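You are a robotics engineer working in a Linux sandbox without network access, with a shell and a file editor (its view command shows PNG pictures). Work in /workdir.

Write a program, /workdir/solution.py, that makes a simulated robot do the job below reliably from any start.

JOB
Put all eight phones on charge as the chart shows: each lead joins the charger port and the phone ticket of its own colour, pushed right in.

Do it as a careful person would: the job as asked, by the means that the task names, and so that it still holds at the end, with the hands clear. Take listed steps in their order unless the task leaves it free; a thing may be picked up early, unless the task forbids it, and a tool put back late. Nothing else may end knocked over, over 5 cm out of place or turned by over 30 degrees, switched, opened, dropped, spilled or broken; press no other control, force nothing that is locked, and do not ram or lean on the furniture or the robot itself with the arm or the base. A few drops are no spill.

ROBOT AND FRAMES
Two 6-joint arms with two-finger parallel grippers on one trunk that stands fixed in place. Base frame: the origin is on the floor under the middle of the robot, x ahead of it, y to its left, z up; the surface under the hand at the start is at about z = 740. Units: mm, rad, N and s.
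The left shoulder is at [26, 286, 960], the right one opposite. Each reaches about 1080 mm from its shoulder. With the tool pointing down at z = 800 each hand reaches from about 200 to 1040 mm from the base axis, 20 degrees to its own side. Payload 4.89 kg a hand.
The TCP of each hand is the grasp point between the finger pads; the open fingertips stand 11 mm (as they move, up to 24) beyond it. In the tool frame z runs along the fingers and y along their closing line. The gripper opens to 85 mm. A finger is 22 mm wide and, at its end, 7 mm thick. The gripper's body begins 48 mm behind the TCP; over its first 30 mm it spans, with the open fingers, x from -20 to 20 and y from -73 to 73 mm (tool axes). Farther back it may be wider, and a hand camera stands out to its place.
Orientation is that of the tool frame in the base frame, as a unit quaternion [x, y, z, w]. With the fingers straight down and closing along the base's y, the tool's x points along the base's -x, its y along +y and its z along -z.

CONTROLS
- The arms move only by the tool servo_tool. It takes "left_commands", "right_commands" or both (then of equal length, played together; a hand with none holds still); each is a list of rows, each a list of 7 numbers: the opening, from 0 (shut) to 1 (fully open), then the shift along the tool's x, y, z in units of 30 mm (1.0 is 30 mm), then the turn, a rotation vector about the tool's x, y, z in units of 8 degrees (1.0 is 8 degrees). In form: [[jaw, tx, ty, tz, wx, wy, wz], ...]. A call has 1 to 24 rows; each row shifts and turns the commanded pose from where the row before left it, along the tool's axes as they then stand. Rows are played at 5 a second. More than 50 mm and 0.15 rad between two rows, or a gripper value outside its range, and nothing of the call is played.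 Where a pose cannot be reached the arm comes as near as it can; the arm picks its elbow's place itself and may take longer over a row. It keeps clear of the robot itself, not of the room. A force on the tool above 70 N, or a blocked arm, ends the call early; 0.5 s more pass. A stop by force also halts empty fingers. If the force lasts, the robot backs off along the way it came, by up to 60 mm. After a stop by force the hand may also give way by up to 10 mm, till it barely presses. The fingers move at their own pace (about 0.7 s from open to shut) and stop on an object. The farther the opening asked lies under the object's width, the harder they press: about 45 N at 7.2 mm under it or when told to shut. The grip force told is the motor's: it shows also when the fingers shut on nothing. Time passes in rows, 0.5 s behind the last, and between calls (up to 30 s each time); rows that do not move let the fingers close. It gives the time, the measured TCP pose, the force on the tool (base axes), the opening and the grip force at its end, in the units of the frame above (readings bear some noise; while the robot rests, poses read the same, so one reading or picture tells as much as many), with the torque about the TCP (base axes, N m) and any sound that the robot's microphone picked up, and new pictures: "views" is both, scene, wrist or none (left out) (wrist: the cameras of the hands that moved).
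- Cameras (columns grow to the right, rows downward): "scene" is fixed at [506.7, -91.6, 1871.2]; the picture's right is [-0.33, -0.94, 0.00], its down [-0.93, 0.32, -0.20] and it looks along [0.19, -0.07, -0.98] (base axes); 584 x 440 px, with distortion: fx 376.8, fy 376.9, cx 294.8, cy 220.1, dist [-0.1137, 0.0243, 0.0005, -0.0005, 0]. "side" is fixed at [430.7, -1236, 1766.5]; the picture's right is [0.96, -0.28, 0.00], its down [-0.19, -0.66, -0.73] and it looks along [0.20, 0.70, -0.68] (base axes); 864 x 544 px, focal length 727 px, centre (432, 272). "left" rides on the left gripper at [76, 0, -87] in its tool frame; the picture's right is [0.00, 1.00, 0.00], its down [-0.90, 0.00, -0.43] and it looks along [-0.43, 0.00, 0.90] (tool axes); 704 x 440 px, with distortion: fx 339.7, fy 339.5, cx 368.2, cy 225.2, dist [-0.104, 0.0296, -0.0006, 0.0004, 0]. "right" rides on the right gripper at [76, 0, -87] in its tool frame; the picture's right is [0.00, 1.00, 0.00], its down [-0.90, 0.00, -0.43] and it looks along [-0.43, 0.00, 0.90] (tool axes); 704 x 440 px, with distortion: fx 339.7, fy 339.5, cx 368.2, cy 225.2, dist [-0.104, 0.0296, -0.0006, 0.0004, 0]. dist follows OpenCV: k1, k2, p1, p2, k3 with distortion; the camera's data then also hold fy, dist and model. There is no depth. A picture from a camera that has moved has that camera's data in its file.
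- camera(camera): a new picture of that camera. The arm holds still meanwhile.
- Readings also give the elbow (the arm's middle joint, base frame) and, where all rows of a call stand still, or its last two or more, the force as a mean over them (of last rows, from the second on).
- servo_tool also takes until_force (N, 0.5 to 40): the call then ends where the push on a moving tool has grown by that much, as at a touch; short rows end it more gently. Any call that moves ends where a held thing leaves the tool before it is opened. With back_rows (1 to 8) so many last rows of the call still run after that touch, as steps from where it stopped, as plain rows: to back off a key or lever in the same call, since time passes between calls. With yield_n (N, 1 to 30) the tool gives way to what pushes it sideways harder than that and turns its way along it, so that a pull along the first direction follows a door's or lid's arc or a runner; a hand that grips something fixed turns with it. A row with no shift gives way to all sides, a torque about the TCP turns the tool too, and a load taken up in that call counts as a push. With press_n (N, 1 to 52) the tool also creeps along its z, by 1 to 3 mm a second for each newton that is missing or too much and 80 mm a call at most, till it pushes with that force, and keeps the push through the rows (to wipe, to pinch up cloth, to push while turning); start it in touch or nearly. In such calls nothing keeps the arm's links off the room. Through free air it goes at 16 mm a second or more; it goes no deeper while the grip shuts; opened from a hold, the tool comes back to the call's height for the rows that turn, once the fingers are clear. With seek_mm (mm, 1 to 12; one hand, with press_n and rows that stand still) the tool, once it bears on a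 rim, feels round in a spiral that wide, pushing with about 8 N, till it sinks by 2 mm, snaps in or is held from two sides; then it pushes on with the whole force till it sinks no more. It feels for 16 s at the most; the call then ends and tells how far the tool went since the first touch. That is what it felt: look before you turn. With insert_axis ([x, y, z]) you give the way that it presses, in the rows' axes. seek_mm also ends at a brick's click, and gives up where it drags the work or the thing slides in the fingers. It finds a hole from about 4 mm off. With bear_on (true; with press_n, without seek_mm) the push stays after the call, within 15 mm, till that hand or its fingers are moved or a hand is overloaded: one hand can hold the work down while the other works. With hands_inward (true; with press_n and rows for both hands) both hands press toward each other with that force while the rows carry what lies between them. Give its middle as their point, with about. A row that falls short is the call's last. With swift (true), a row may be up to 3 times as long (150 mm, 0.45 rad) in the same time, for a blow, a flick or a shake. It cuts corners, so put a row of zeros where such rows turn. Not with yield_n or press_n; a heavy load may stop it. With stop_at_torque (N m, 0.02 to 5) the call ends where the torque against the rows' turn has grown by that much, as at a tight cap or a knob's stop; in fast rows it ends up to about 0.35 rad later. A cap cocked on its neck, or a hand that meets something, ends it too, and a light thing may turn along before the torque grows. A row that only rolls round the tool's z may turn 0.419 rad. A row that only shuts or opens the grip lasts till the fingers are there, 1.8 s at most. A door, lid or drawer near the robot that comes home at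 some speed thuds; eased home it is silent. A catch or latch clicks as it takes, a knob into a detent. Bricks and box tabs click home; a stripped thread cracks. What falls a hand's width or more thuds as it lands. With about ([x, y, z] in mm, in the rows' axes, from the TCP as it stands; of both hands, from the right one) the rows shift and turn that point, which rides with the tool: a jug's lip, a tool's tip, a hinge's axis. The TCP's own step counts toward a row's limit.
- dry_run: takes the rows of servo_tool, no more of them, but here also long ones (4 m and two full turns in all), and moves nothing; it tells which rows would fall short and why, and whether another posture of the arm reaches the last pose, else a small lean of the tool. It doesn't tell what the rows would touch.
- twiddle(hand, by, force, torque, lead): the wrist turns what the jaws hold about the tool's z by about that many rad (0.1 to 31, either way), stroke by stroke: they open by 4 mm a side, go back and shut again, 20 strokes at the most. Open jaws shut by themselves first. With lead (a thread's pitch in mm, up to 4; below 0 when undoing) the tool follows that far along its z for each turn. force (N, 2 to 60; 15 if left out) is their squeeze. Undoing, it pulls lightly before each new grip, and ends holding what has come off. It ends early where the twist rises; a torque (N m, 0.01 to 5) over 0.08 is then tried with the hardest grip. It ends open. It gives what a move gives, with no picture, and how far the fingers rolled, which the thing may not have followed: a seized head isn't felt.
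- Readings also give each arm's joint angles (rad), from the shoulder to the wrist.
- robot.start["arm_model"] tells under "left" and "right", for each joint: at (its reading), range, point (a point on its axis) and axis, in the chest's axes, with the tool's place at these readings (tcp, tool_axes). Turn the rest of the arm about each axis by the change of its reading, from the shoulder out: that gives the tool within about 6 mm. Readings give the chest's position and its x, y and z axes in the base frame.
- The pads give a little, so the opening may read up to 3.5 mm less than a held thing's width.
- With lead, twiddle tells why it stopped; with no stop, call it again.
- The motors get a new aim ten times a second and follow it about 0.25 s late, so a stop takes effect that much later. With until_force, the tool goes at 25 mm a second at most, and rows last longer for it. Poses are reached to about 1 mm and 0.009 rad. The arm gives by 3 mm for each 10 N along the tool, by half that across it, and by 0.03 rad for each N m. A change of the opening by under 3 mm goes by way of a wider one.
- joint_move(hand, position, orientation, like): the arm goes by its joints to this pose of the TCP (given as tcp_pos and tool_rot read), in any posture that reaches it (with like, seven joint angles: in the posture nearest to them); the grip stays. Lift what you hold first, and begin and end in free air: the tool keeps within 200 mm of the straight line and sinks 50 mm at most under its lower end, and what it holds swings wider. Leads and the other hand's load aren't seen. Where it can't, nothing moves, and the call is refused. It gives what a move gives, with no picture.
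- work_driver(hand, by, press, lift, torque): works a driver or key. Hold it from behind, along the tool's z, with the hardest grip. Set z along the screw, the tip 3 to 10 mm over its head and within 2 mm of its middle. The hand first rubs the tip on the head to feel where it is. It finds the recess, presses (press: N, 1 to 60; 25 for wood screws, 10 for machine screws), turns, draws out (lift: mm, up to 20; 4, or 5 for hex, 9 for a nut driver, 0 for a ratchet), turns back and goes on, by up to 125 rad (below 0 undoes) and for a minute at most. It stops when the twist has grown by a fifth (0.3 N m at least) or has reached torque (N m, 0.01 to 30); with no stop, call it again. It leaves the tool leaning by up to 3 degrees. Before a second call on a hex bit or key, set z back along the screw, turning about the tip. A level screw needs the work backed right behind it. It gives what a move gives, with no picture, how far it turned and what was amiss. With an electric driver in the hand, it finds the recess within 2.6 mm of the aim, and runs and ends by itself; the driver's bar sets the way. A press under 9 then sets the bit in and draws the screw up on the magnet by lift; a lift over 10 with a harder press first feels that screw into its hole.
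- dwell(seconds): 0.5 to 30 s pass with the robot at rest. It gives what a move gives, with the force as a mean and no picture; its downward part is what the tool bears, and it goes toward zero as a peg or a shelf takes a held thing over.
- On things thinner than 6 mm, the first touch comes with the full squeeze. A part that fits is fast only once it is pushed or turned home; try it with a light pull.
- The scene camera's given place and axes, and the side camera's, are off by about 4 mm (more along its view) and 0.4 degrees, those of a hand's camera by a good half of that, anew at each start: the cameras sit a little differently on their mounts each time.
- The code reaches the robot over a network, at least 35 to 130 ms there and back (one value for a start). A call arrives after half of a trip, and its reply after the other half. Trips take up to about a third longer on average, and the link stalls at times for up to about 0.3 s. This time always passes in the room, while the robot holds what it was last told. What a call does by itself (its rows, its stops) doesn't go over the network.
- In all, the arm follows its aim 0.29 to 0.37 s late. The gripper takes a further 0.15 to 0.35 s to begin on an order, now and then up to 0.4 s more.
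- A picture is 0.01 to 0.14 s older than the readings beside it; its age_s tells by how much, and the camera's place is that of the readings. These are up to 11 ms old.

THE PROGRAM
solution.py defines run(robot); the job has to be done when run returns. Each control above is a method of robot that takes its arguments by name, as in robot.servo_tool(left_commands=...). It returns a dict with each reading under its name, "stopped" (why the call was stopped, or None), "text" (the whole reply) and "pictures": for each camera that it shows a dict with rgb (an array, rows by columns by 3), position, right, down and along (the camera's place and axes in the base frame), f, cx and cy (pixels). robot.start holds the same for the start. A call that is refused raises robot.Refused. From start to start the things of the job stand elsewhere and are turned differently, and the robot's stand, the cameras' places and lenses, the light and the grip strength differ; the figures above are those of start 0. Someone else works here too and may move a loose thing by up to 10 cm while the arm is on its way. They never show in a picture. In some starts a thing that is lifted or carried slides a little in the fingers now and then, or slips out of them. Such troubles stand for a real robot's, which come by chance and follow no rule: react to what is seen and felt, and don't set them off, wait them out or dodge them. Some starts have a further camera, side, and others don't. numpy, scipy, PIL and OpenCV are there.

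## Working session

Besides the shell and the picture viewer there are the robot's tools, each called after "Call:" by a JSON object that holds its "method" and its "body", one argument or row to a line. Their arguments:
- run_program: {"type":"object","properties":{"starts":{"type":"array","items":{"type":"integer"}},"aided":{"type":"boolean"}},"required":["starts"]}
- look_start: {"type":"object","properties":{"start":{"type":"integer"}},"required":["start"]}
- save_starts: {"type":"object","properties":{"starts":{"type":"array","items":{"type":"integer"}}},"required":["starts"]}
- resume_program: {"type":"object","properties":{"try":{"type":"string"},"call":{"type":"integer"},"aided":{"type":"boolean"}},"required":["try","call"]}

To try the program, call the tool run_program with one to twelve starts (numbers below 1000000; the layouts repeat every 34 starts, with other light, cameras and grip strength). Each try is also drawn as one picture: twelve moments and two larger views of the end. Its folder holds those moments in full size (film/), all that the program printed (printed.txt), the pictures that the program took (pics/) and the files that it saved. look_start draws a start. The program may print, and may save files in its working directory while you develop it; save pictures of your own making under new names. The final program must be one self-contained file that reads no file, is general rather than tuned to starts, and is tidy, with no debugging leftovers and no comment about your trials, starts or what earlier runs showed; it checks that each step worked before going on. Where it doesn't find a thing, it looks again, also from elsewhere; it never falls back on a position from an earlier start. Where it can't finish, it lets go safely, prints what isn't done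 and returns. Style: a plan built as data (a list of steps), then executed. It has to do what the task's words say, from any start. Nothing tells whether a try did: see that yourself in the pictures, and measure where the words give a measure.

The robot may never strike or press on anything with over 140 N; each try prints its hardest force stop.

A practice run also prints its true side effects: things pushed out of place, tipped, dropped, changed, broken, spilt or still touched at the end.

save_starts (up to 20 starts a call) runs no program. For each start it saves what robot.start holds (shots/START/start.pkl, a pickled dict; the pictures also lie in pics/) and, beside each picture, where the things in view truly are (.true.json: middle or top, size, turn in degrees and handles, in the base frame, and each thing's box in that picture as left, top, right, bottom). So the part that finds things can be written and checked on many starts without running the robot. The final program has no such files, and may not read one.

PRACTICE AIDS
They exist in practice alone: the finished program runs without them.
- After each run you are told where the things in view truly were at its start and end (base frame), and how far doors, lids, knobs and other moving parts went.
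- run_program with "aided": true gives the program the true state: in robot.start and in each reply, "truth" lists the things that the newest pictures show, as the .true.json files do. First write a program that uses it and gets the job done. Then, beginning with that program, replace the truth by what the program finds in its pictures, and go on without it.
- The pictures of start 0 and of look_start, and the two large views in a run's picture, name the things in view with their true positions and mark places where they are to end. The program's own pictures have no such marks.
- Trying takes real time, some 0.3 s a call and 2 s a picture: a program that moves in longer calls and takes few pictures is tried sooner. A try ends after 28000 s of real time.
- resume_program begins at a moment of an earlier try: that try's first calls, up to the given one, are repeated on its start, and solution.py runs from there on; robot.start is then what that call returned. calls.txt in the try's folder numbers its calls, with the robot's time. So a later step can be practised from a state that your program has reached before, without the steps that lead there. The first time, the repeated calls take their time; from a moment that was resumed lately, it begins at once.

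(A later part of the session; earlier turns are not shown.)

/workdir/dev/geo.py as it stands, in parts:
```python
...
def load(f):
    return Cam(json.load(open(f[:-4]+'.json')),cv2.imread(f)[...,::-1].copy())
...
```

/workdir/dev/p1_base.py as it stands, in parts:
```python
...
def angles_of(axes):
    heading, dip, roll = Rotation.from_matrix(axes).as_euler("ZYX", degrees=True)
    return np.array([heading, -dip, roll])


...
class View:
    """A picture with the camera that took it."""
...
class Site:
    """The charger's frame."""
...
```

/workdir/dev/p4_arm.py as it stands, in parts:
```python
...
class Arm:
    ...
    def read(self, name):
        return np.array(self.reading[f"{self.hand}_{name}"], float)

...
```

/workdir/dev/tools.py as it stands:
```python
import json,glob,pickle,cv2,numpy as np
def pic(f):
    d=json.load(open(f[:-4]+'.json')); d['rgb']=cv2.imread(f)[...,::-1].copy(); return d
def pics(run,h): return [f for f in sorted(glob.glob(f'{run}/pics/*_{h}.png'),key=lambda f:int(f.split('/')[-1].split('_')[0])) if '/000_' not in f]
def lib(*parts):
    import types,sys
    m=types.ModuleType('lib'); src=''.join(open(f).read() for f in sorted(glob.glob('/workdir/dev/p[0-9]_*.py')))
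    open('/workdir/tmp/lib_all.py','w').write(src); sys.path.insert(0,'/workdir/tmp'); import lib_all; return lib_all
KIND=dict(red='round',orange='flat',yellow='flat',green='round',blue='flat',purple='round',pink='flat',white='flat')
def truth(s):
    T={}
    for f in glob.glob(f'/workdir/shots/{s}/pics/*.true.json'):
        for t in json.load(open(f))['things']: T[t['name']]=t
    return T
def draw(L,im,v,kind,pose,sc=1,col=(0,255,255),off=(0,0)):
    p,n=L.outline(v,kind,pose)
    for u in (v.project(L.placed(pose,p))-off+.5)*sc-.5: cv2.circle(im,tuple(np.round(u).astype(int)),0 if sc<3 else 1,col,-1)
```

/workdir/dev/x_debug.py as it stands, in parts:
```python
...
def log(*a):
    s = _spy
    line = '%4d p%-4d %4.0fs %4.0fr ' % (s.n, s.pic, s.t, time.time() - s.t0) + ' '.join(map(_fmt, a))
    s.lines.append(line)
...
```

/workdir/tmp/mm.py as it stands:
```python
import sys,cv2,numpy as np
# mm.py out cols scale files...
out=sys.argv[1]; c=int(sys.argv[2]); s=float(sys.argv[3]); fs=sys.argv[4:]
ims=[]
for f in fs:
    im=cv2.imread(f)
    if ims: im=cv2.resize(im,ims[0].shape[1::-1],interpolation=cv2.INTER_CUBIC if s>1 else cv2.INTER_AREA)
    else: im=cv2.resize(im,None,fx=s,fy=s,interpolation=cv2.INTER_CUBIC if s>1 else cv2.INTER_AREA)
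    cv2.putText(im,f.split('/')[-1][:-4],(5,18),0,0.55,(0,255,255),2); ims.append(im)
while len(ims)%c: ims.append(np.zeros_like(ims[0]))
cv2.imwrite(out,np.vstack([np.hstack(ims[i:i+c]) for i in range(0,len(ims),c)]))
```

Call:
{"method": "run_program", "body": {
  "starts": [0,7,8,2]
}}

```text
start 0: the program ran to its end; ended at 506 s after 310 calls; force stops 0; side effects: none; picture: runs/010_start0/film.png
truly, at the start (base frame, mm): orange lead middle [769.0, -44.0, 779.0]; orange usb plug middle [799.0, 29.0, 744.0], turned -23.0 degrees; orange phone plug middle [832.0, 15.0, 743.0], turned -23.0 degrees; red lead middle [598.0, 37.0, 742.0]; red usb plug middle [598.0, 138.0, 744.0], turned -11.0 degrees; red phone plug middle [634.0, 134.0, 744.0], turned -11.0 degrees; yellow lead middle [710.0, -320.0, 742.0]; yellow usb plug middle [697.0, -420.0, 744.0], turned -176.0 degrees; yellow phone plug middle [733.0, -417.0, 743.0], turned -175.0 degrees; blue lead middle [709.0, 116.0, 742.0]; blue usb plug middle [677.0, 212.0, 744.0], turned 8.0 degrees; blue phone plug middle [712.0, 217.0, 743.0], turned 8.0 degrees; green lead middle [742.0, -607.0, 742.0]; green usb plug middle [775.0, -703.0, 744.0], turned -151.0 degrees; green phone plug middle [807.0, -688.0, 744.0], turned -151.0 degrees; pink lead middle [619.0, -240.0, 742.0]
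truly, at the end (base frame, mm): orange lead middle [798.0, -51.0, 773.0]; orange usb plug middle [762.0, 30.0, 745.0], turned 16.0 degrees; orange phone plug middle [836.0, 37.0, 744.0], turned 5.0 degrees; red lead middle [747.0, -12.0, 780.0]; red usb plug middle [768.0, -72.0, 770.0], turned -90.0 degrees; red phone plug middle [851.0, -36.0, 813.0], turned -90.0 degrees; yellow lead middle [753.0, -96.0, 786.0]; yellow usb plug middle [768.0, -162.0, 771.0], turned -90.0 degrees; yellow phone plug middle [849.0, -111.0, 810.0], turned -90.0 degrees; blue lead middle [743.0, -188.0, 775.0]; blue usb plug middle [768.0, -253.0, 770.0], turned -90.0 degrees; blue phone plug middle [848.0, -199.0, 810.0], turned -90.0 degrees; green lead middle [742.0, -276.0, 773.0]; green usb plug middle [768.0, -207.0, 770.0], turned -90.0 degrees; green phone plug middle [851.0, -275.0, 813.0], turned -89.0 degrees; pink lead middle [753.0, -387.0, 780.0]
Not done: [('orange', 'charger'), ('orange', 'phone')] 14 []
troubles 2 real 783 cpu 72

start 7: the program ran to its end; ended at 525 s after 309 calls; force stops 0; side effects: none; picture: runs/010_start7/film.png
truly, at the start (base frame, mm): orange lead middle [710.0, -139.0, 742.0]; orange usb plug middle [669.0, -46.0, 744.0], turned 14.0 degrees; orange phone plug middle [704.0, -38.0, 743.0], turned 14.0 degrees; red lead middle [673.0, 131.0, 742.0]; red usb plug middle [649.0, 230.0, 744.0], turned 3.0 degrees; red phone plug middle [685.0, 234.0, 744.0], turned 3.0 degrees; yellow lead middle [692.0, -313.0, 742.0]; yellow usb plug middle [711.0, -412.0, 744.0], turned -159.0 degrees; yellow phone plug middle [744.0, -399.0, 743.0], turned -159.0 degrees; blue lead middle [559.0, 66.0, 742.0]; blue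 usb plug middle [558.0, 167.0, 744.0], turned -10.0 degrees; blue phone plug middle [593.0, 161.0, 743.0], turned -10.0 degrees; green lead middle [692.0, -491.0, 742.0]; green usb plug middle [732.0, -585.0, 744.0], turned -147.0 degrees; green phone plug middle [763.0, -567.0, 744.0], turned -147.0 degrees; pink lead middle [548.0, -300.0, 742.0]
truly, at the end (base frame, mm): orange lead middle [749.0, -23.0, 769.0]; orange usb plug middle [768.0, -117.0, 770.0], turned -91.0 degrees; orange phone plug middle [849.0, 39.0, 810.0], turned -90.0 degrees; red lead middle [728.0, -66.0, 777.0]; red usb plug middle [768.0, -73.0, 770.0], turned -90.0 degrees; red phone plug middle [848.0, -36.0, 814.0], turned -113.0 degrees; yellow lead middle [749.0, -97.0, 789.0]; yellow usb plug middle [768.0, -163.0, 770.0], turned -91.0 degrees; yellow phone plug middle [849.0, -111.0, 810.0], turned -90.0 degrees; blue lead middle [740.0, -188.0, 782.0]; blue usb plug middle [768.0, -253.0, 770.0], turned -90.0 degrees; blue phone plug middle [849.0, -199.0, 810.0], turned -90.0 degrees; green lead middle [686.0, -311.0, 747.0]; green usb plug middle [768.0, -208.0, 770.0], turned -90.0 degrees; green phone plug middle [713.0, -475.0, 744.0], turned 17.0 degrees; pink lead middle [754.0, -390.0, 783.0]
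Not done: [('green', 'phone')] 15 []
troubles 2 real 789 cpu 73

start 8: the program ran to its end; ended at 498 s after 292 calls; force stops 0; side effects: none; picture: runs/010_start8/film.png
truly, at the start (base frame, mm): orange lead middle [781.0, -112.0, 742.0]; orange usb plug middle [723.0, -29.0, 744.0], turned 25.0 degrees; orange phone plug middle [756.0, -14.0, 743.0], turned 25.0 degrees; red lead middle [782.0, 169.0, 742.0]; red usb plug middle [825.0, 261.0, 744.0], turned -36.0 degrees; red phone plug middle [856.0, 242.0, 744.0], turned -36.0 degrees; yellow lead middle [790.0, -278.0, 742.0]; yellow usb plug middle [778.0, -378.0, 744.0], turned -176.0 degrees; yellow phone plug middle [814.0, -376.0, 743.0], turned -176.0 degrees; blue lead middle [670.0, 73.0, 742.0]; blue usb plug middle [597.0, 143.0, 744.0], turned 36.0 degrees; blue phone plug middle [626.0, 164.0, 743.0], turned 36.0 degrees; green lead middle [792.0, -489.0, 742.0]; green usb plug middle [788.0, -591.0, 744.0], turned -172.0 degrees; green phone plug middle [824.0, -588.0, 744.0], turned -172.0 degrees; pink lead middle [691.0, -235.0, 742.0]
truly, at the end (base frame, mm): orange lead middle [791.0, 79.0, 778.0]; orange usb plug middle [817.0, -17.0, 771.0], turned -93.0 degrees; orange phone plug middle [899.0, 139.0, 811.0], turned -88.0 degrees; red lead middle [793.0, 86.0, 789.0]; red usb plug middle [818.0, 27.0, 771.0], turned -90.0 degrees; red phone plug middle [900.0, 63.0, 813.0], turned -90.0 degrees; yellow lead middle [791.0, -4.0, 790.0]; yellow usb plug middle [818.0, -63.0, 770.0], turned -91.0 degrees; yellow phone plug middle [898.0, -11.0, 810.0], turned -91.0 degrees; blue lead middle [656.0, 62.0, 742.0]; blue usb plug middle [597.0, 143.0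, 744.0], turned 31.0 degrees; blue phone plug middle [615.0, 152.0, 743.0], turned 32.0 degrees; green lead middle [790.0, -176.0, 783.0]; green usb plug middle [819.0, -108.0, 770.0], turned -90.0 degrees; green phone plug middle [901.0, -174.0, 814.0], turned -90.0 degrees; pink lead middle [722.0, -244.0, 749.0]
Not done: [('pink', 'phone'), ('blue', 'charger'), ('blue', 'phone')] 13 []
troubles 5 real 735 cpu 77

start 2: the program ran to its end; ended at 591 s after 353 calls; force stops 0; side effects: none; picture: runs/010_start2/film.png
truly, at the start (base frame, mm): orange lead middle [763.0, -213.0, 742.0]; orange usb plug middle [736.0, -116.0, 744.0], turned 5.0 degrees; orange phone plug middle [772.0, -113.0, 743.0], turned 5.0 degrees; red lead middle [766.0, -10.0, 743.0]; red usb plug middle [754.0, 90.0, 745.0], turned -4.0 degrees; red phone plug middle [791.0, 92.0, 744.0], turned -4.0 degrees; yellow lead middle [717.0, -315.0, 742.0]; yellow usb plug middle [712.0, -417.0, 744.0], turned -172.0 degrees; yellow phone plug middle [747.0, -411.0, 743.0], turned -172.0 degrees; blue lead middle [759.0, 110.0, 742.0]; blue usb plug middle [735.0, 209.0, 744.0], turned 4.0 degrees; blue phone plug middle [771.0, 211.0, 743.0], turned 4.0 degrees; green lead middle [816.0, -487.0, 742.0]; green usb plug middle [830.0, -573.0, 744.0], turned 174.0 degrees; green phone plug middle [865.0, -579.0, 744.0], turned 174.0 degrees; pink lead middle [646.0, -426.0, 742.0]
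truly, at the end (base frame, mm): orange lead middle [799.0, -425.0, 784.0]; orange usb plug middle [753.0, -343.0, 747.0], turned 28.0 degrees; orange phone plug middle [741.0, -359.0, 747.0], turned 42.0 degrees; red lead middle [797.0, -63.0, 781.0]; red usb plug middle [818.0, -122.0, 771.0], turned -90.0 degrees; red phone plug middle [901.0, -86.0, 813.0], turned -90.0 degrees; yellow lead middle [794.0, -161.0, 780.0]; yellow usb plug middle [818.0, -212.0, 770.0], turned -90.0 degrees; yellow phone plug middle [899.0, -161.0, 810.0], turned -90.0 degrees; blue lead middle [789.0, -239.0, 776.0]; blue usb plug middle [818.0, -302.0, 769.0], turned -90.0 degrees; blue phone plug middle [899.0, -249.0, 811.0], turned -90.0 degrees; green lead middle [789.0, -322.0, 773.0]; green usb plug middle [818.0, -258.0, 770.0], turned -90.0 degrees; green phone plug middle [901.0, -324.0, 814.0], turned -90.0 degrees; pink lead middle [807.0, -440.0, 782.0]
Not done: [('orange', 'phone')] 15 ['pop']
troubles 3 real 907 cpu 96
```

```bash
cd /workdir; cut -c1-190 runs/010_start0/log.txt | head -90
```

```text
  18 p18     26s   34r site [774.7 -230.0 770.6] 0.04 0.82 left:0.926,-1.327,-2.794,-0.235,-0.345,-0.023 right:-0.129,-1.742,-1.122,-0.163,0.366,-0.553
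  18 p18     26s   34r orange [0.0 0.5 0.0] 1.61
  18 p18     26s   34r red [0.0 0.3 0.0] 1.27
  18 p18     26s   34r yellow [0.0 0.3 0.2] 2.19
  18 p18     26s   34r blue [0.0 0.0 0.2] 2.50
  18 p18     26s   34r green [0.0 0.0 0.2] 2.10
  18 p18     26s   34r pink [0.0 0.3 0.0] 1.98
  18 p18     26s   34r purple [0.0 0.0 0.0] 2.91
  18 p18     26s   34r white [0.0 -0.2 -0.2] 3.00
  26 p26     36s   48r == orange charger
  30 p30     43s   62r sight right [27.9 265.3 4.0 65.9 -0.3 0.1] 0.96 -> [26.8 265.9 4.1 66.9 0.2 -0.8] 0.96
  30 p30     43s   62r grip [19.9 253.6 24.7 66.9 0.2 0.0] 23.00 1038.96
  31 p30     47s   65r TROUBLE the plug lies too near the charger
  31 p30     47s   65r == orange charger
  35 p35     52s   76r sight right [27.9 265.3 4.0 65.9 -0.3 0.1] 0.96 -> [26.5 265.2 6.2 67.3 3.9 -6.9] 0.95
  35 p35     52s   76r grip [19.2 251.6 25.4 67.3 3.9 0.0] 23.00 1040.51
  36 p35     55s   78r TROUBLE the plug lies too near the charger
  36 p35     55s   78r == red charger
  40 p40     62s   89r sight right [-174.9 374.6 4.0 79.4 -0.7 -0.6] 0.97 -> [-175.6 374.8 5.4 79.5 2.1 -5.6] 0.98
  40 p40     62s   89r grip [-179.8 360.6 25.1 79.5 2.1 0.0] 23.00 128.24
  42 p40     67s   92r down [0.3 -0.4 -0.5 0.2 -0.1 -0.1] [-0.3 0.0 0.2] False
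  43 p40     68s   94r width 16.10 [0.1 0.1 -0.7]
  45 p45     71s  102r hold [14.4 -0.0 -19.7] -0.12 16.10 seen [0.5 0.6 -1.6] [0.4 -1.5 -0.0] 0.67
  47 p45     75s  109r ready (0, 0) [0.2 0.4 -0.2 -0.2 -0.1 0.2]
  49 p48     78s  117r push -0.16 [-10.1 -1.8 3.3] ['snap'] False
  51 p48     82s  126r == red phone
  57 p57     89s  137r sight right [-171.7 251.2 4.5 119.5 -0.2 1.7] 0.90 -> [-172.3 251.3 4.6 119.6 -1.8 3.2] 0.83
  57 p57     89s  137r grip [-165.3 239.1 24.7 119.6 0.0 0.0] 19.00 0.00
  59 p57     94s  141r down [0.4 0.6 -0.2 0.3 -0.0 0.0] [0.9 -0.9 -1.0] False
  60 p57     95s  143r width 8.80 [-0.6 0.0 0.3]
  62 p62    100s  152r hold [13.7 0.0 -19.9] 1.82 9.40 seen [-0.1 -0.1 -1.0] [0.0 1.2 0.0] 0.55
  65 p62    104s  160r ready (0, 0) [0.1 -0.2 0.8 -0.3 0.2 0.2]
  67 p66    107s  166r push -0.99 [-7.1 0.1 -0.9] ['snap'] False
  69 p66    110s  170r == yellow charger
  73 p73    117s  182r sight right [-76.8 -197.0 4.0 -83.9 -0.2 -0.7] 0.94 -> [-78.1 -196.9 6.8 -86.2 6.7 2.7] 0.93
  73 p73    117s  182r grip [-80.7 -180.7 25.8 -86.2 6.7 0.0] 23.00 135.40
  75 p73    122s  186r down [0.4 0.1 0.1 0.0 0.1 -0.3] [0.3 0.3 0.1] False
  76 p73    124s  189r width 16.00 [-0.4 -0.3 0.5]
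  78 p78    128s  199r hold [14.1 0.0 -21.2] 0.31 16.00 seen [1.5 -0.1 -3.8] [-0.5 -6.2 -0.1] 0.79
  80 p78    131s  205r ready (0, 0) [0.5 -0.0 0.3 -0.2 0.0 0.1]
  82 p81    134s  212r push -0.47 [-12.5 -0.6 5.5] ['snap'] False
  84 p81    138s  216r == yellow phone
  90 p90    145s  226r sight right [-120.8 -27.2 3.3 -97.2 -0.2 -0.6] 0.91 -> [-121.1 -27.2 3.4 -95.5 -4.2 -2.6] 0.89
  90 p90    145s  226r grip [-118.3 -13.5 24.7 -95.5 0.0 0.0] 19.00 91.62
  92 p90    149s  230r down [0.2 -0.6 2.1 -0.0 -0.1 -0.2] [-0.8 -0.3 1.6] True
  93 p90    151s  233r width 11.80 [-1.7 -0.6 2.8]
  95 p95    154s  243r hold [13.6 -0.0 -23.2] 3.93 11.80 seen [0.3 -0.3 -1.7] [-0.3 -0.7 -0.0] 0.67
  98 p95    159s  251r ready (0, 0) [0.5 -0.6 -0.2 -0.1 -0.0 -0.2]
 100 p99    161s  258r push -1.46 [-8.1 0.8 1.5] ['snap'] False
 102 p99    164s  262r == white charger
 106 p106   176s  280r sight right [-102.2 -440.1 4.0 -60.0 0.4 1.1] 0.80 -> [-103.2 -440.1 4.1 -60.4 -1.0 -0.7] 0.84
 106 p106   176s  280r grip [-111.4 -428.7 24.7 -60.4 0.0 0.0] 23.00 60.01
 108 p106   181s  283r down [-0.3 -0.7 1.1 0.1 -0.0 0.0] [0.2 1.2 0.5] False
 109 p106   182s  285r width 15.90 [-0.7 -0.1 0.6]
 111 p111   185s  292r hold [13.6 0.0 -21.8] 1.31 15.90 seen [1.0 -0.1 -0.5] [0.2 -1.0 0.0] 0.46
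 114 p111   190s  299r ready (0, 0) [-0.4 -0.4 -0.3 -0.0 0.3 -0.2]
 116 p115   193s  306r push -0.11 [-11.7 0.0 1.1] ['snap'] False
 118 p115   196s  308r == white phone
 124 p124   204s  322r sight right [-159.5 -263.4 3.2 -112.5 0.3 -0.1] 0.86 -> [-159.9 -263.2 6.1 -112.5 7.6 1.4] 0.89
 124 p124   204s  323r grip [-153.4 -247.7 26.0 -112.5 7.6 0.0] 22.00 0.00
 126 p124   209s  327r down [0.6 0.4 0.9 0.1 -0.2 -0.1] [0.0 0.6 -0.5] False
 127 p124   210s  328r width 12.00 [0.4 0.5 -0.7]
 129 p129   214s  338r hold [14.5 -0.0 -22.9] -0.18 12.00 seen [-1.6 -0.5 -0.2] [0.1 0.5 0.0] 0.49
 132 p129   218s  346r ready (0, 0) [-0.4 0.3 0.2 -0.4 0.2 0.3]
 134 p133   221s  351r push 5.18 [-3.1 0.3 0.7] [] True
 135 p133   223s  355r push 5.09 [-5.2 0.3 0.7] [] True
 138 p133   226s  362r ready (0, 1.8) [0.0 0.4 0.3 -0.4 0.3 -0.1]
 139 p133   229s  366r push -0.71 [-11.1 -0.2 4.5] ['snap'] False
 141 p133   232s  371r == pink charger
 145 p145   241s  384r sight right [-219.5 -94.0 4.0 -116.5 -0.5 -2.1] 0.97 -> [-220.2 -94.5 5.8 -117.1 4.4 0.7] 0.99
 145 p145   241s  384r grip [-214.5 -80.0 25.5 -117.1 4.4 0.0] 23.00 135.80
 147 p145   245s  389r down [0.8 0.3 0.3 -0.2 -0.1 -0.0] [0.2 -0.4 -0.2] False
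 148 p145   247s  391r width 15.80 [1.2 -0.2 0.2]
 150 p150   251s  402r hold [14.6 0.0 -21.3] -0.06 15.80 seen [-0.6 0.4 -2.1] [0.4 -4.2 -0.0] 0.75
 153 p150   255s  409r ready (0, 0) [0.0 0.3 -0.4 0.1 0.1 0.1]
 155 p154   258s  415r push 7.60 [-1.3 0.0 -0.3] [] True
 158 p154   261s  420r ready (0, 1.8) [-0.1 0.5 -0.6 0.1 -0.4 -0.1]
 159 p154   264s  427r push -0.94 [-12.7 -0.8 3.6] ['snap'] False
 161 p154   267s  430r == pink phone
 167 p167   275s  443r sight right [-149.0 -188.2 3.3 -114.6 -0.5 -0.9] 0.90 -> [-149.9 -188.1 3.4 -115.6 -5.3 -2.8] 0.96
 167 p167   275s  444r grip [-143.9 -175.5 24.7 -115.6 0.0 0.0] 22.00 0.00
 169 p167   280s  447r down [0.7 -0.8 -0.0 -0.3 0.0 -0.2] [-1.0 0.5 -0.5] False
 170 p167   281s  448r width 12.10 [0.2 -1.1 -0.2]
 172 p172   286s  458r hold [13.5 -0.0 -21.3] 5.30 12.10 seen [-1.2 -0.1 0.0] [0.2 -0.4 -0.0] 0.49
 174 p172   289s  465r ready (0, 0) [0.2 -0.3 0.4 -0.1 -0.3 -0.2]
 176 p175   291s  472r push -0.88 [-11.0 -1.7 2.7] ['snap'] False
 178 p175   294s  475r == purple charger
 182 p182   303s  488r sight right [-182.6 68.0 4.0 96.8 0.2 -0.4] 0.96 -> [-150.6 22.2 4.2 124.1 -0.7 -1.7] 0.40
 188 p188   314s  504r sight right [-185.7 -21.2 4.0 151.2 0.1 0.8] 0.88 -> [-188.3 -20.3 5.9 150.7 4.1 -2.3] 0.97
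 188 p188   314s  504r grip [-175.6 -29.2 25.4 150.7 4.1 0.0] 23.00 13.39
```

View /workdir/runs/010_start0/film.png

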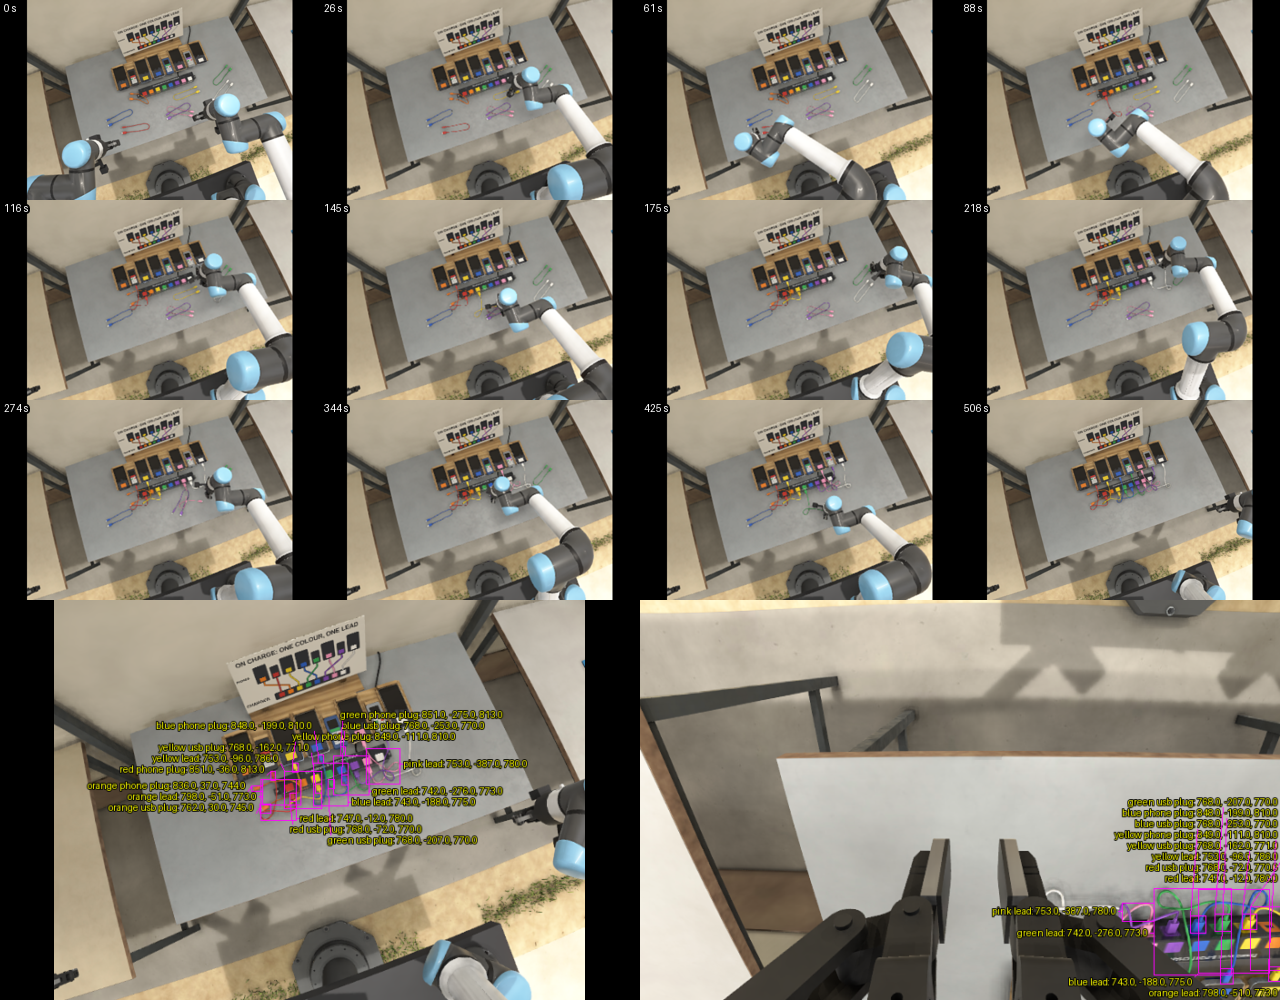

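```bash
cd /workdir; mkdir -p data; cat > tmp/tr.py <<'E'
import sys,re
# prints the steps that had trouble
for d in sys.argv[1:]:
    L=open(d+'/log.txt').read().split('\n'); blocks=[[]]
    for l in L:
        if ' == ' in l: blocks.append([])
        blocks[-1].append(l)
    print('#####',d)
    for b in blocks:
        if any(k in l for l in b for k in('TROUBLE','HEARD','Traceback')):
            for l in b: print(re.sub(r' +\d+s +\d+r','',l)[:170])
E
python tmp/tr.py runs/010_start{7,8,2}; du -sh runs/010_start0/pics; ls runs/010_start0/pics | head -20 | tr '\n' ' '
```

```text
##### runs/010_start7
 251 p248 == green phone
 257 p257 sight right [-58.0 -248.2 4.5 -71.5 -0.5 0.2] 0.76 -> [-58.2 -249.0 5.0 -71.7 1.0 2.6] 0.63
 257 p257 grip [-62.7 -235.4 24.9 -71.7 1.0 0.0] 13.00 107.78
 259 p257 down [1.7 0.1 10.0 -0.3 0.3 0.2] [0.0 0.5 4.2] True
 260 p257 TROUBLE something is in the fingers' way
 260 p257 == green phone
 266 p266 sight right [-59.0 -249.2 4.5 -71.6 -0.6 -0.1] 0.78 -> [-60.1 -249.0 7.8 -73.0 7.3 -2.5] 0.58
 266 p266 grip [-64.9 -233.3 25.9 -73.0 7.3 0.0] 13.00 126.96
 268 p266 down [1.5 0.3 8.4 0.2 -0.0 0.2] [0.2 -0.6 1.8] True
 269 p266 TROUBLE something is in the fingers' way
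##### runs/010_start8
  66 p63 == red charger
  70 p70 sight left [4.6 396.6 4.0 54.1 0.2 0.9] 0.97 -> [2.1 398.1 4.5 54.3 -2.1 -4.7] 0.99
  70 p70 grip [-7.2 387.7 24.7 54.3 0.0 0.0] 23.00 126.22
  72 p70 down [0.4 -0.1 4.9 -0.2 -0.2 0.1] [-0.2 -0.1 0.0] True
  73 p70 TROUBLE something is in the fingers' way
 192 p189 == pink phone
 198 p198 sight right [-28.4 -151.9 3.3 -44.5 -0.0 0.1] 0.70 -> [-22.8 -157.6 3.4 -44.4 -2.0 -2.7] 0.91
 198 p198 grip [-33.8 -148.8 24.7 -44.4 0.0 0.0] 19.00 1079.66
 199 p198 TROUBLE the plug lies too near the charger
 199 p198 == pink phone
 205 p205 sight right [-23.5 -157.8 3.3 -46.3 -0.2 -0.2] 0.68 -> [-22.8 -157.2 4.7 -44.3 3.9 -2.4] 0.98
 205 p205 grip [-34.9 -147.5 25.4 -44.3 3.9 0.0] 19.00 1080.21
 206 p205 TROUBLE the plug lies too near the charger
 272 p269 == blue charger
 276 p276 sight right [-231.5 279.0 4.0 125.9 0.5 -0.2] 0.97 -> [-230.7 278.7 6.7 120.9 5.5 4.8] 0.99
 276 p276 grip [-223.8 264.3 25.7 120.9 5.5 0.0] 23.00 115.49
 278 p276 down [1.5 0.6 5.0 -0.2 -0.1 -0.1] [-0.8 -0.1 0.2] True
 279 p276 TROUBLE something is in the fingers' way
 279 p276 == blue charger
 283 p283 sight right [-231.5 279.0 4.0 125.9 0.5 -0.2] 0.97 -> [-231.0 278.9 4.8 121.3 1.3 -3.0] 0.99
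 283 p283 grip [-224.8 265.8 24.9 121.3 1.3 0.0] 23.00 106.06
 285 p283 down [0.4 0.7 5.3 -0.1 -0.2 -0.1] [-0.5 0.4 0.9] True
 286 p283 TROUBLE something is in the fingers' way

##### runs/010_start2
  42 p39 == orange phone
  48 p48 sight right [-9.9 124.4 3.3 28.1 0.0 0.2] 0.73 -> [-10.5 124.5 4.4 27.2 3.4 -0.0] 0.60
  48 p48 grip [-31.9 115.2 26.6 27.2 15.4 0.0] 19.00 38.53
  50 p48 down [1.9 -2.1 22.1 0.1 0.3 -0.7] [-2.2 0.5 3.3] True
  51 p48 HEARD pop
  51 p48 TROUBLE something is in the fingers' way
  51 p48 == orange phone
  57 p57 sight right [-7.2 124.4 3.3 27.2 -0.0 -0.3] 0.67 -> [-7.9 110.5 23.9 -5.2 5.9 -2.2] 0.46
  62 p62 sight right [-51.9 110.2 3.3 -169.7 0.0 0.1] 0.48 -> [-10.9 113.9 23.0 -0.6 22.0 3.9] 0.45
  68 p68 sight right [-6.3 124.6 3.3 26.9 -0.1 0.0] 0.68 -> [-7.8 110.7 22.9 -5.0 4.3 -3.0] 0.43
  72 p72 sight right [-19.5 118.6 3.3 26.4 -0.0 0.1] 0.63 -> [-8.4 110.2 25.5 -5.8 7.9 -6.5] 0.45
  78 p78 sight right [-18.8 116.9 3.2 -2.1 -0.3 0.4] 0.65 -> [-7.5 124.6 3.8 25.9 -2.3 8.3] 0.52
  82 p82 sight right [-8.0 122.2 3.3 23.0 -0.5 -0.3] 0.55 -> [-7.5 124.5 4.7 26.1 3.6 -3.6] 0.44
  88 p88 sight right [-6.6 123.9 3.3 24.8 0.6 0.3] 0.70 -> [-8.0 110.3 23.3 -6.0 4.1 -4.6] 0.43
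  88 p88 TROUBLE the plug wasn't found
 293 p290 == blue charger
 298 p298 sight left [-91.1 494.9 4.0 94.1 0.5 1.8] 0.96 -> [-94.0 493.6 3.9 91.6 -0.0 0.0] 0.97
 298 p298 grip [-95.1 476.6 24.7 91.6 0.0 0.0] 23.00 139.56
 300 p298 down [0.6 0.4 3.2 -0.3 -0.0 0.0] [-0.2 0.0 1.3] False
 301 p298 width 15.90 [-0.1 0.3 0.7]
 306 p298 TROUBLE passed to the other hand
33M	runs/010_start0/pics
000_left.json 000_left.png 000_right.json 000_right.png 000_scene.json 000_scene.png 000_side.json 000_side.png 004_left.json 004_left.png 006_left.json 006_left.png 008_left.json 008_left.png 012_right.json 012_right.png 015_right.json 015_right.png 017_right.json 017_right.png 
```

```bash
cd /workdir; cat > tmp/calls.py <<'E'
import sys,pickle,numpy as np
L=pickle.load(open(sys.argv[1]+'/log.pkl','rb'))
for e in L[int(sys.argv[2])-1:int(sys.argv[3])]:
    if e['call']=='camera': print(e['n'],'camera'); continue
    h='left' if 'left_commands' in e['args'] else 'right'; r=np.array(e['args'][h+'_commands'])
    print(e['n'],e['time'],h,len(r),'sum',(r[:,1:4].sum(0)*30).round(1),{k:v for k,v in e['args'].items() if 'comm' not in k},e[h+'_tcp_pos'],e[h+'_contact_force'],e[h+'_grip_width'],(e['stopped'] or '')[:90],e.get('heard',''),[k for k in e if 'short' in k or 'reach' in k])
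E
python tmp/calls.py runs/010_start8 69 73; python tmp/calls.py runs/010_start8 276 279;python tmp/calls.py runs/010_start2 298 301; python tmp/mm.py tmp/a.png 3 0.9 runs/010_start8/pics/{070_left,276_right,198_right}.png runs/010_start7/pics/257_right.png runs/010_start2/pics/{044,048}_right.png
```

```text
69 113.0 left 3 sum [ -0.5 -69.6   1.1] {} [851.6, 246.6, 875.0] [0.6, 0.0, 0.3] 26.0   []
70 camera
71 116.7 left 4 sum [11.5 33.7 97.6] {} [817.8, 256.1, 778.1] [-0.2, -0.5, 0.2] 23.0   []
72 118.4 left 6 sum [-0.7  0.8 12.7] {'until_force': 5} [818.0, 257.0, 770.3] [-0.2, -0.1, 0.0] 23.0 stopped in row 6 (left hand): the force on the tool changed by as much as was asked; the c  []
73 120.1 left 5 sum [   0.4    0.2 -105.4] {} [818.4, 257.6, 876.3] [0.5, -0.5, -0.1] 23.0   []
276 camera
277 471.2 right 4 sum [20.3 32.2 97. ] {} [601.4, 133.3, 778.5] [0.7, 1.0, -0.6] 23.4   []
278 473.0 right 6 sum [ 0.7  0.2 12.2] {'until_force': 5} [602.5, 134.3, 771.3] [-0.8, -0.1, 0.2] 23.4 stopped in row 6 (right hand): the force on the tool changed by as much as was asked; the   []
279 474.7 right 5 sum [  -9.7   -0.2 -103.9] {} [603.7, 134.0, 875.7] [-0.1, 0.1, -0.1] 23.4   []
298 camera
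299 502.3 left 5 sum [17.4 35.2 96.9] {} [729.3, 194.1, 776.0] [-0.2, 0.2, -0.2] 22.9   []
300 503.9 left 5 sum [-2.7 -1.6 10.9] {'until_force': 5} [731.4, 197.2, 768.3] [-0.2, 0.0, 1.3] 22.9   []
301 505.2 left 1 sum [0. 0. 0.] {} [731.4, 197.2, 768.4] [-0.1, 0.3, 0.7] 15.9   [][ WARN:0@0.038] global loadsave.cpp:275 findDecoder imread_('runs/010_start8/pics/070_left.png'): can't open/read file: check file path/integrity
Traceback (most recent call last):
  File "/workdir/tmp/mm.py", line 8, in <module>
    else: im=cv2.resize(im,None,fx=s,fy=s,interpolation=cv2.INTER_CUBIC if s>1 else cv2.INTER_AREA)
             ~~~~~~~~~~^^^^^^^^^^^^^^^^^^^^^^^^^^^^^^^^^^^^^^^^^^^^^^^^^^^^^^^^^^^^^^^^^^^^^^^^^^^^
cv2.error: OpenCV(4.12.0) /io/opencv/modules/imgproc/src/resize.cpp:4208: error: (-215:Assertion failed) !ssize.empty() in function 'resize'
```

View /workdir/tmp/a.png

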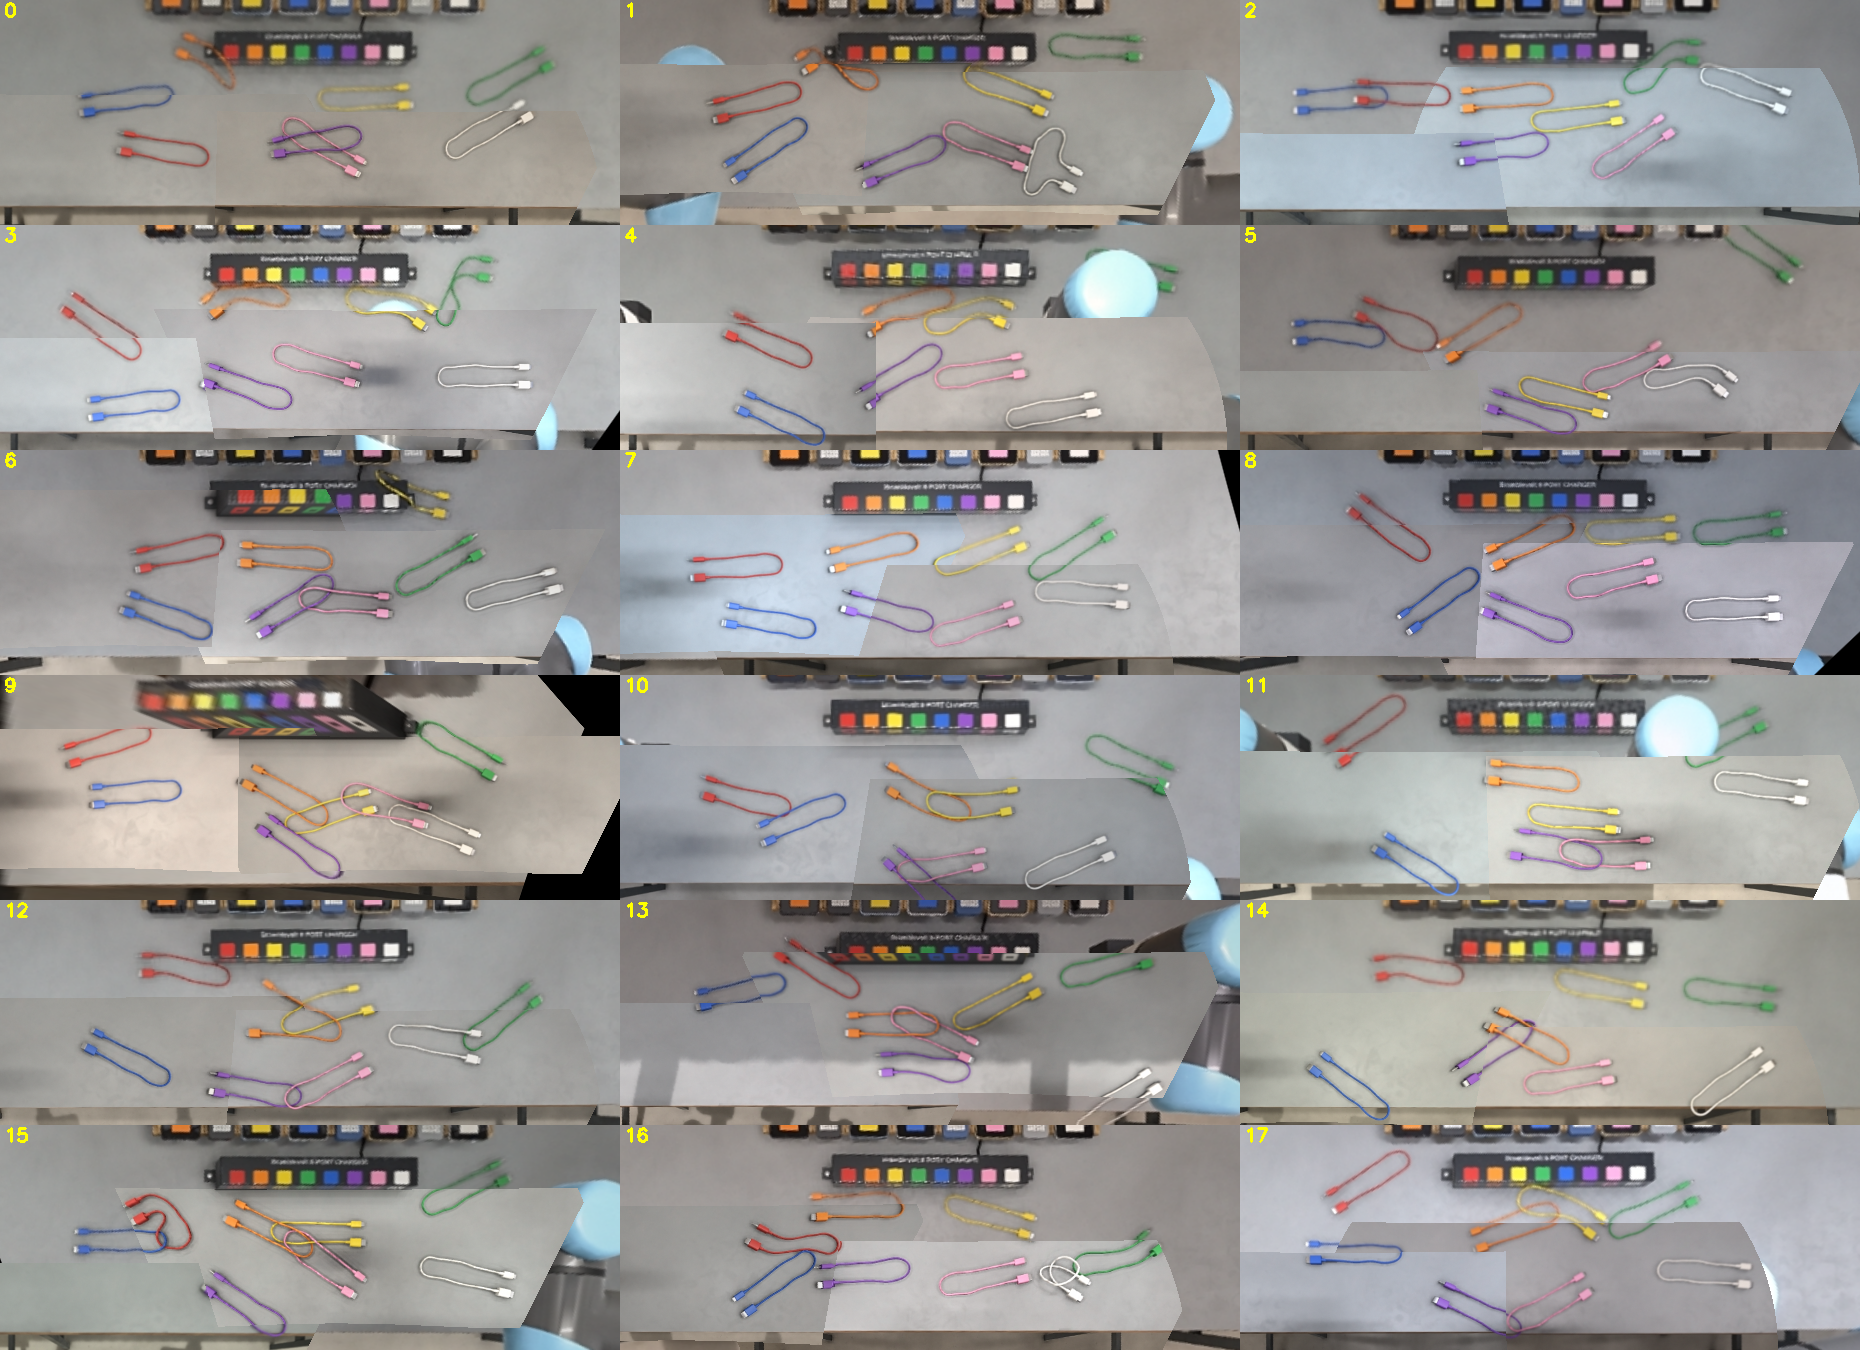

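```bash
cd /workdir; for s in 0 8 2; do ls runs/010_start$s/pics/*.png | wc -l; python -c "
import pickle; L=pickle.load(open('runs/010_start$s/log.pkl','rb')); c=[e['n'] for e in L if e['call']=='camera']; print(len(c),c[:30],c[-3:])"; ls runs/010_start$s/pics/*.png | xargs -n1 basename | cut -c1-3 | tr '\n' ' '; echo; done; cat runs/010_start8/pics/004_left.json
```

```text
88
84 [3, 5, 7, 10, 12, 14, 16, 18, 20, 22, 24, 26, 28, 30, 33, 35, 38, 40, 45, 48, 53, 55, 57, 62, 66, 71, 73, 78, 81, 86] [301, 306, 308]
000 000 000 000 004 006 008 012 015 017 019 022 024 027 029 031 034 036 040 042 046 048 054 058 064 067 069 076 080 087 089 095 099 105 107 110 116 120 127 129 135 139 145 147 149 155 160 171 173 179 183 193 196 198 203 207 212 214 217 219 221 227 230 235 237 239 245 248 275 277 282 287 292 294 296 302 306 311 314 319 323 328 331 333 338 342 347 350 
88
84 [3, 5, 7, 10, 12, 14, 16, 18, 20, 22, 24, 26, 29, 31, 36, 39, 50, 52, 54, 59, 63, 68, 70, 75, 77, 82, 85, 94, 96, 98] [283, 288, 290]
000 000 000 000 004 006 008 012 015 017 019 022 024 027 029 031 035 038 044 048 062 064 066 073 077 084 086 092 095 101 104 115 117 119 125 129 136 138 144 147 153 155 157 163 166 173 175 180 185 190 193 195 200 205 210 212 218 222 228 230 232 235 237 239 243 245 251 254 259 261 263 269 272 278 280 285 289 295 297 299 304 309 314 316 322 324 329 331 
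111
107 [3, 5, 7, 10, 12, 14, 16, 18, 20, 22, 24, 26, 28, 30, 35, 39, 44, 46, 48, 53, 55, 57, 59, 62, 64, 66, 68, 70, 72, 74] [344, 349, 351]
000 000 000 000 004 006 008 012 015 017 019 022 024 027 029 031 034 036 043 047 053 056 058 065 067 069 072 076 079 081 083 086 088 091 093 095 098 100 102 105 107 110 112 118 122 132 135 137 143 147 153 155 160 165 170 173 175 180 185 191 193 198 203 208 210 213 218 222 228 230 236 240 246 248 251 256 259 265 267 272 276 282 284 286 291 294 300 302 307 311 316 318 320 326 329 335 337 348 350 352 355 357 363 367 372 374 376 382 386 391 393 
{"position": [689.8, 164.9, 963.2], "right": [0.755, 0.6557, -0.0026], "down": [0.536, -0.6149, 0.5784], "along": [0.3776, -0.4381, -0.8158], "f": 339.7, "cx": 368.2, "cy": 225.2, "fy": 339.5, "dist": [-0.104, 0.0296, -0.0006, 0.0004, 0], "model": "radial", "age_s": 0.036}
```

```bash
cd /workdir; df -h . | tail -1; cat >> dev/tools.py <<'E'
import re,os
class Run:
    def __init__(s,d,L):
        s.d=d=d if '/' in d else '/workdir/runs/'+d; s.L=L; s.log=pickle.load(open(d+'/log.pkl','rb'))
        fs=[f for f in sorted(glob.glob(d+'/pics/*.png'),key=lambda f:int(f.split('/')[-1].split('_')[0])) if '/000_' not in f]
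        s.files=dict(zip([e['n'] for e in s.log if e['call']=='camera'],fs)); s.lines=open(d+'/log.txt').read().split('\n')
        l=[l for l in s.lines if ' site ' in l]
        if l:
            l=l[-1]; m=re.search(r'site \[(.*?)\] (\S+)',l); s.site=L.Site(*map(float,m[1].split()),float(m[2]))
            s.mounts={h:np.array(re.search(h+r':(\S+)',l)[1].split(','),float) for h in('left','right')}
    def hand(s,n): return s.files[n].split('_')[-1][:-4]
    def view(s,n): return s.L.View(pic(s.files[n]),s.mounts.get(s.hand(n)))
    def before(s,n,k=1): return [m for m in s.files if m<n][-k]
    def tool(s,n):
        h=s.hand(n)
        from scipy.spatial.transform import Rotation
        e=[e for e in s.log[:n] if h+'_tcp_pos' in e][-1]
        return np.r_[e[h+'_tcp_pos'],s.L.angles_of(Rotation.from_quat(e[h+'_tool_rot']).as_matrix()*[-1,1,-1])]
def nums(t): return np.array(t.split(),float)
E
cat > tmp/v.py <<'E'
import sys; sys.path.insert(0,'/workdir/dev')
from tools import *
# v.py cols scale run:n,n,n ...   [crop x0,y0,x1,y1 through env C]
L=lib(); c=int(sys.argv[1]); s=float(sys.argv[2]); ims=[]
for a in sys.argv[3:]:
    r,ns=a.split(':'); r=r.replace('/','_start'); R=Run(r,L)
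    for n in ns.split(','):
        n=int(n); n=min(R.files,key=lambda m:abs(m-n)+.1*(m>n)); im=cv2.resize(cv2.imread(R.files[n]),(704,440))
        if os.environ.get('C'): x0,y0,x1,y1=map(int,os.environ['C'].split(',')); im=im[y0:y1,x0:x1]
        im=cv2.resize(im,None,fx=s,fy=s,interpolation=cv2.INTER_CUBIC if s>1 else cv2.INTER_AREA); cv2.putText(im,f'{r[4:]}:{n}',(4,16),0,.55,(0,255,255),2); ims.append(im)
while len(ims)%c: ims.append(ims[0]*0)
cv2.imwrite('/workdir/tmp/a.png',np.vstack([np.hstack(ims[i:i+c]) for i in range(0,len(ims),c)]))
E
rm tmp/a.png; python tmp/v.py 3 0.9 010/8:70,276,198 010/7:257 010/2:44,48
```

```text
/dev/vda        252G  1.8G   80G   3% /
```

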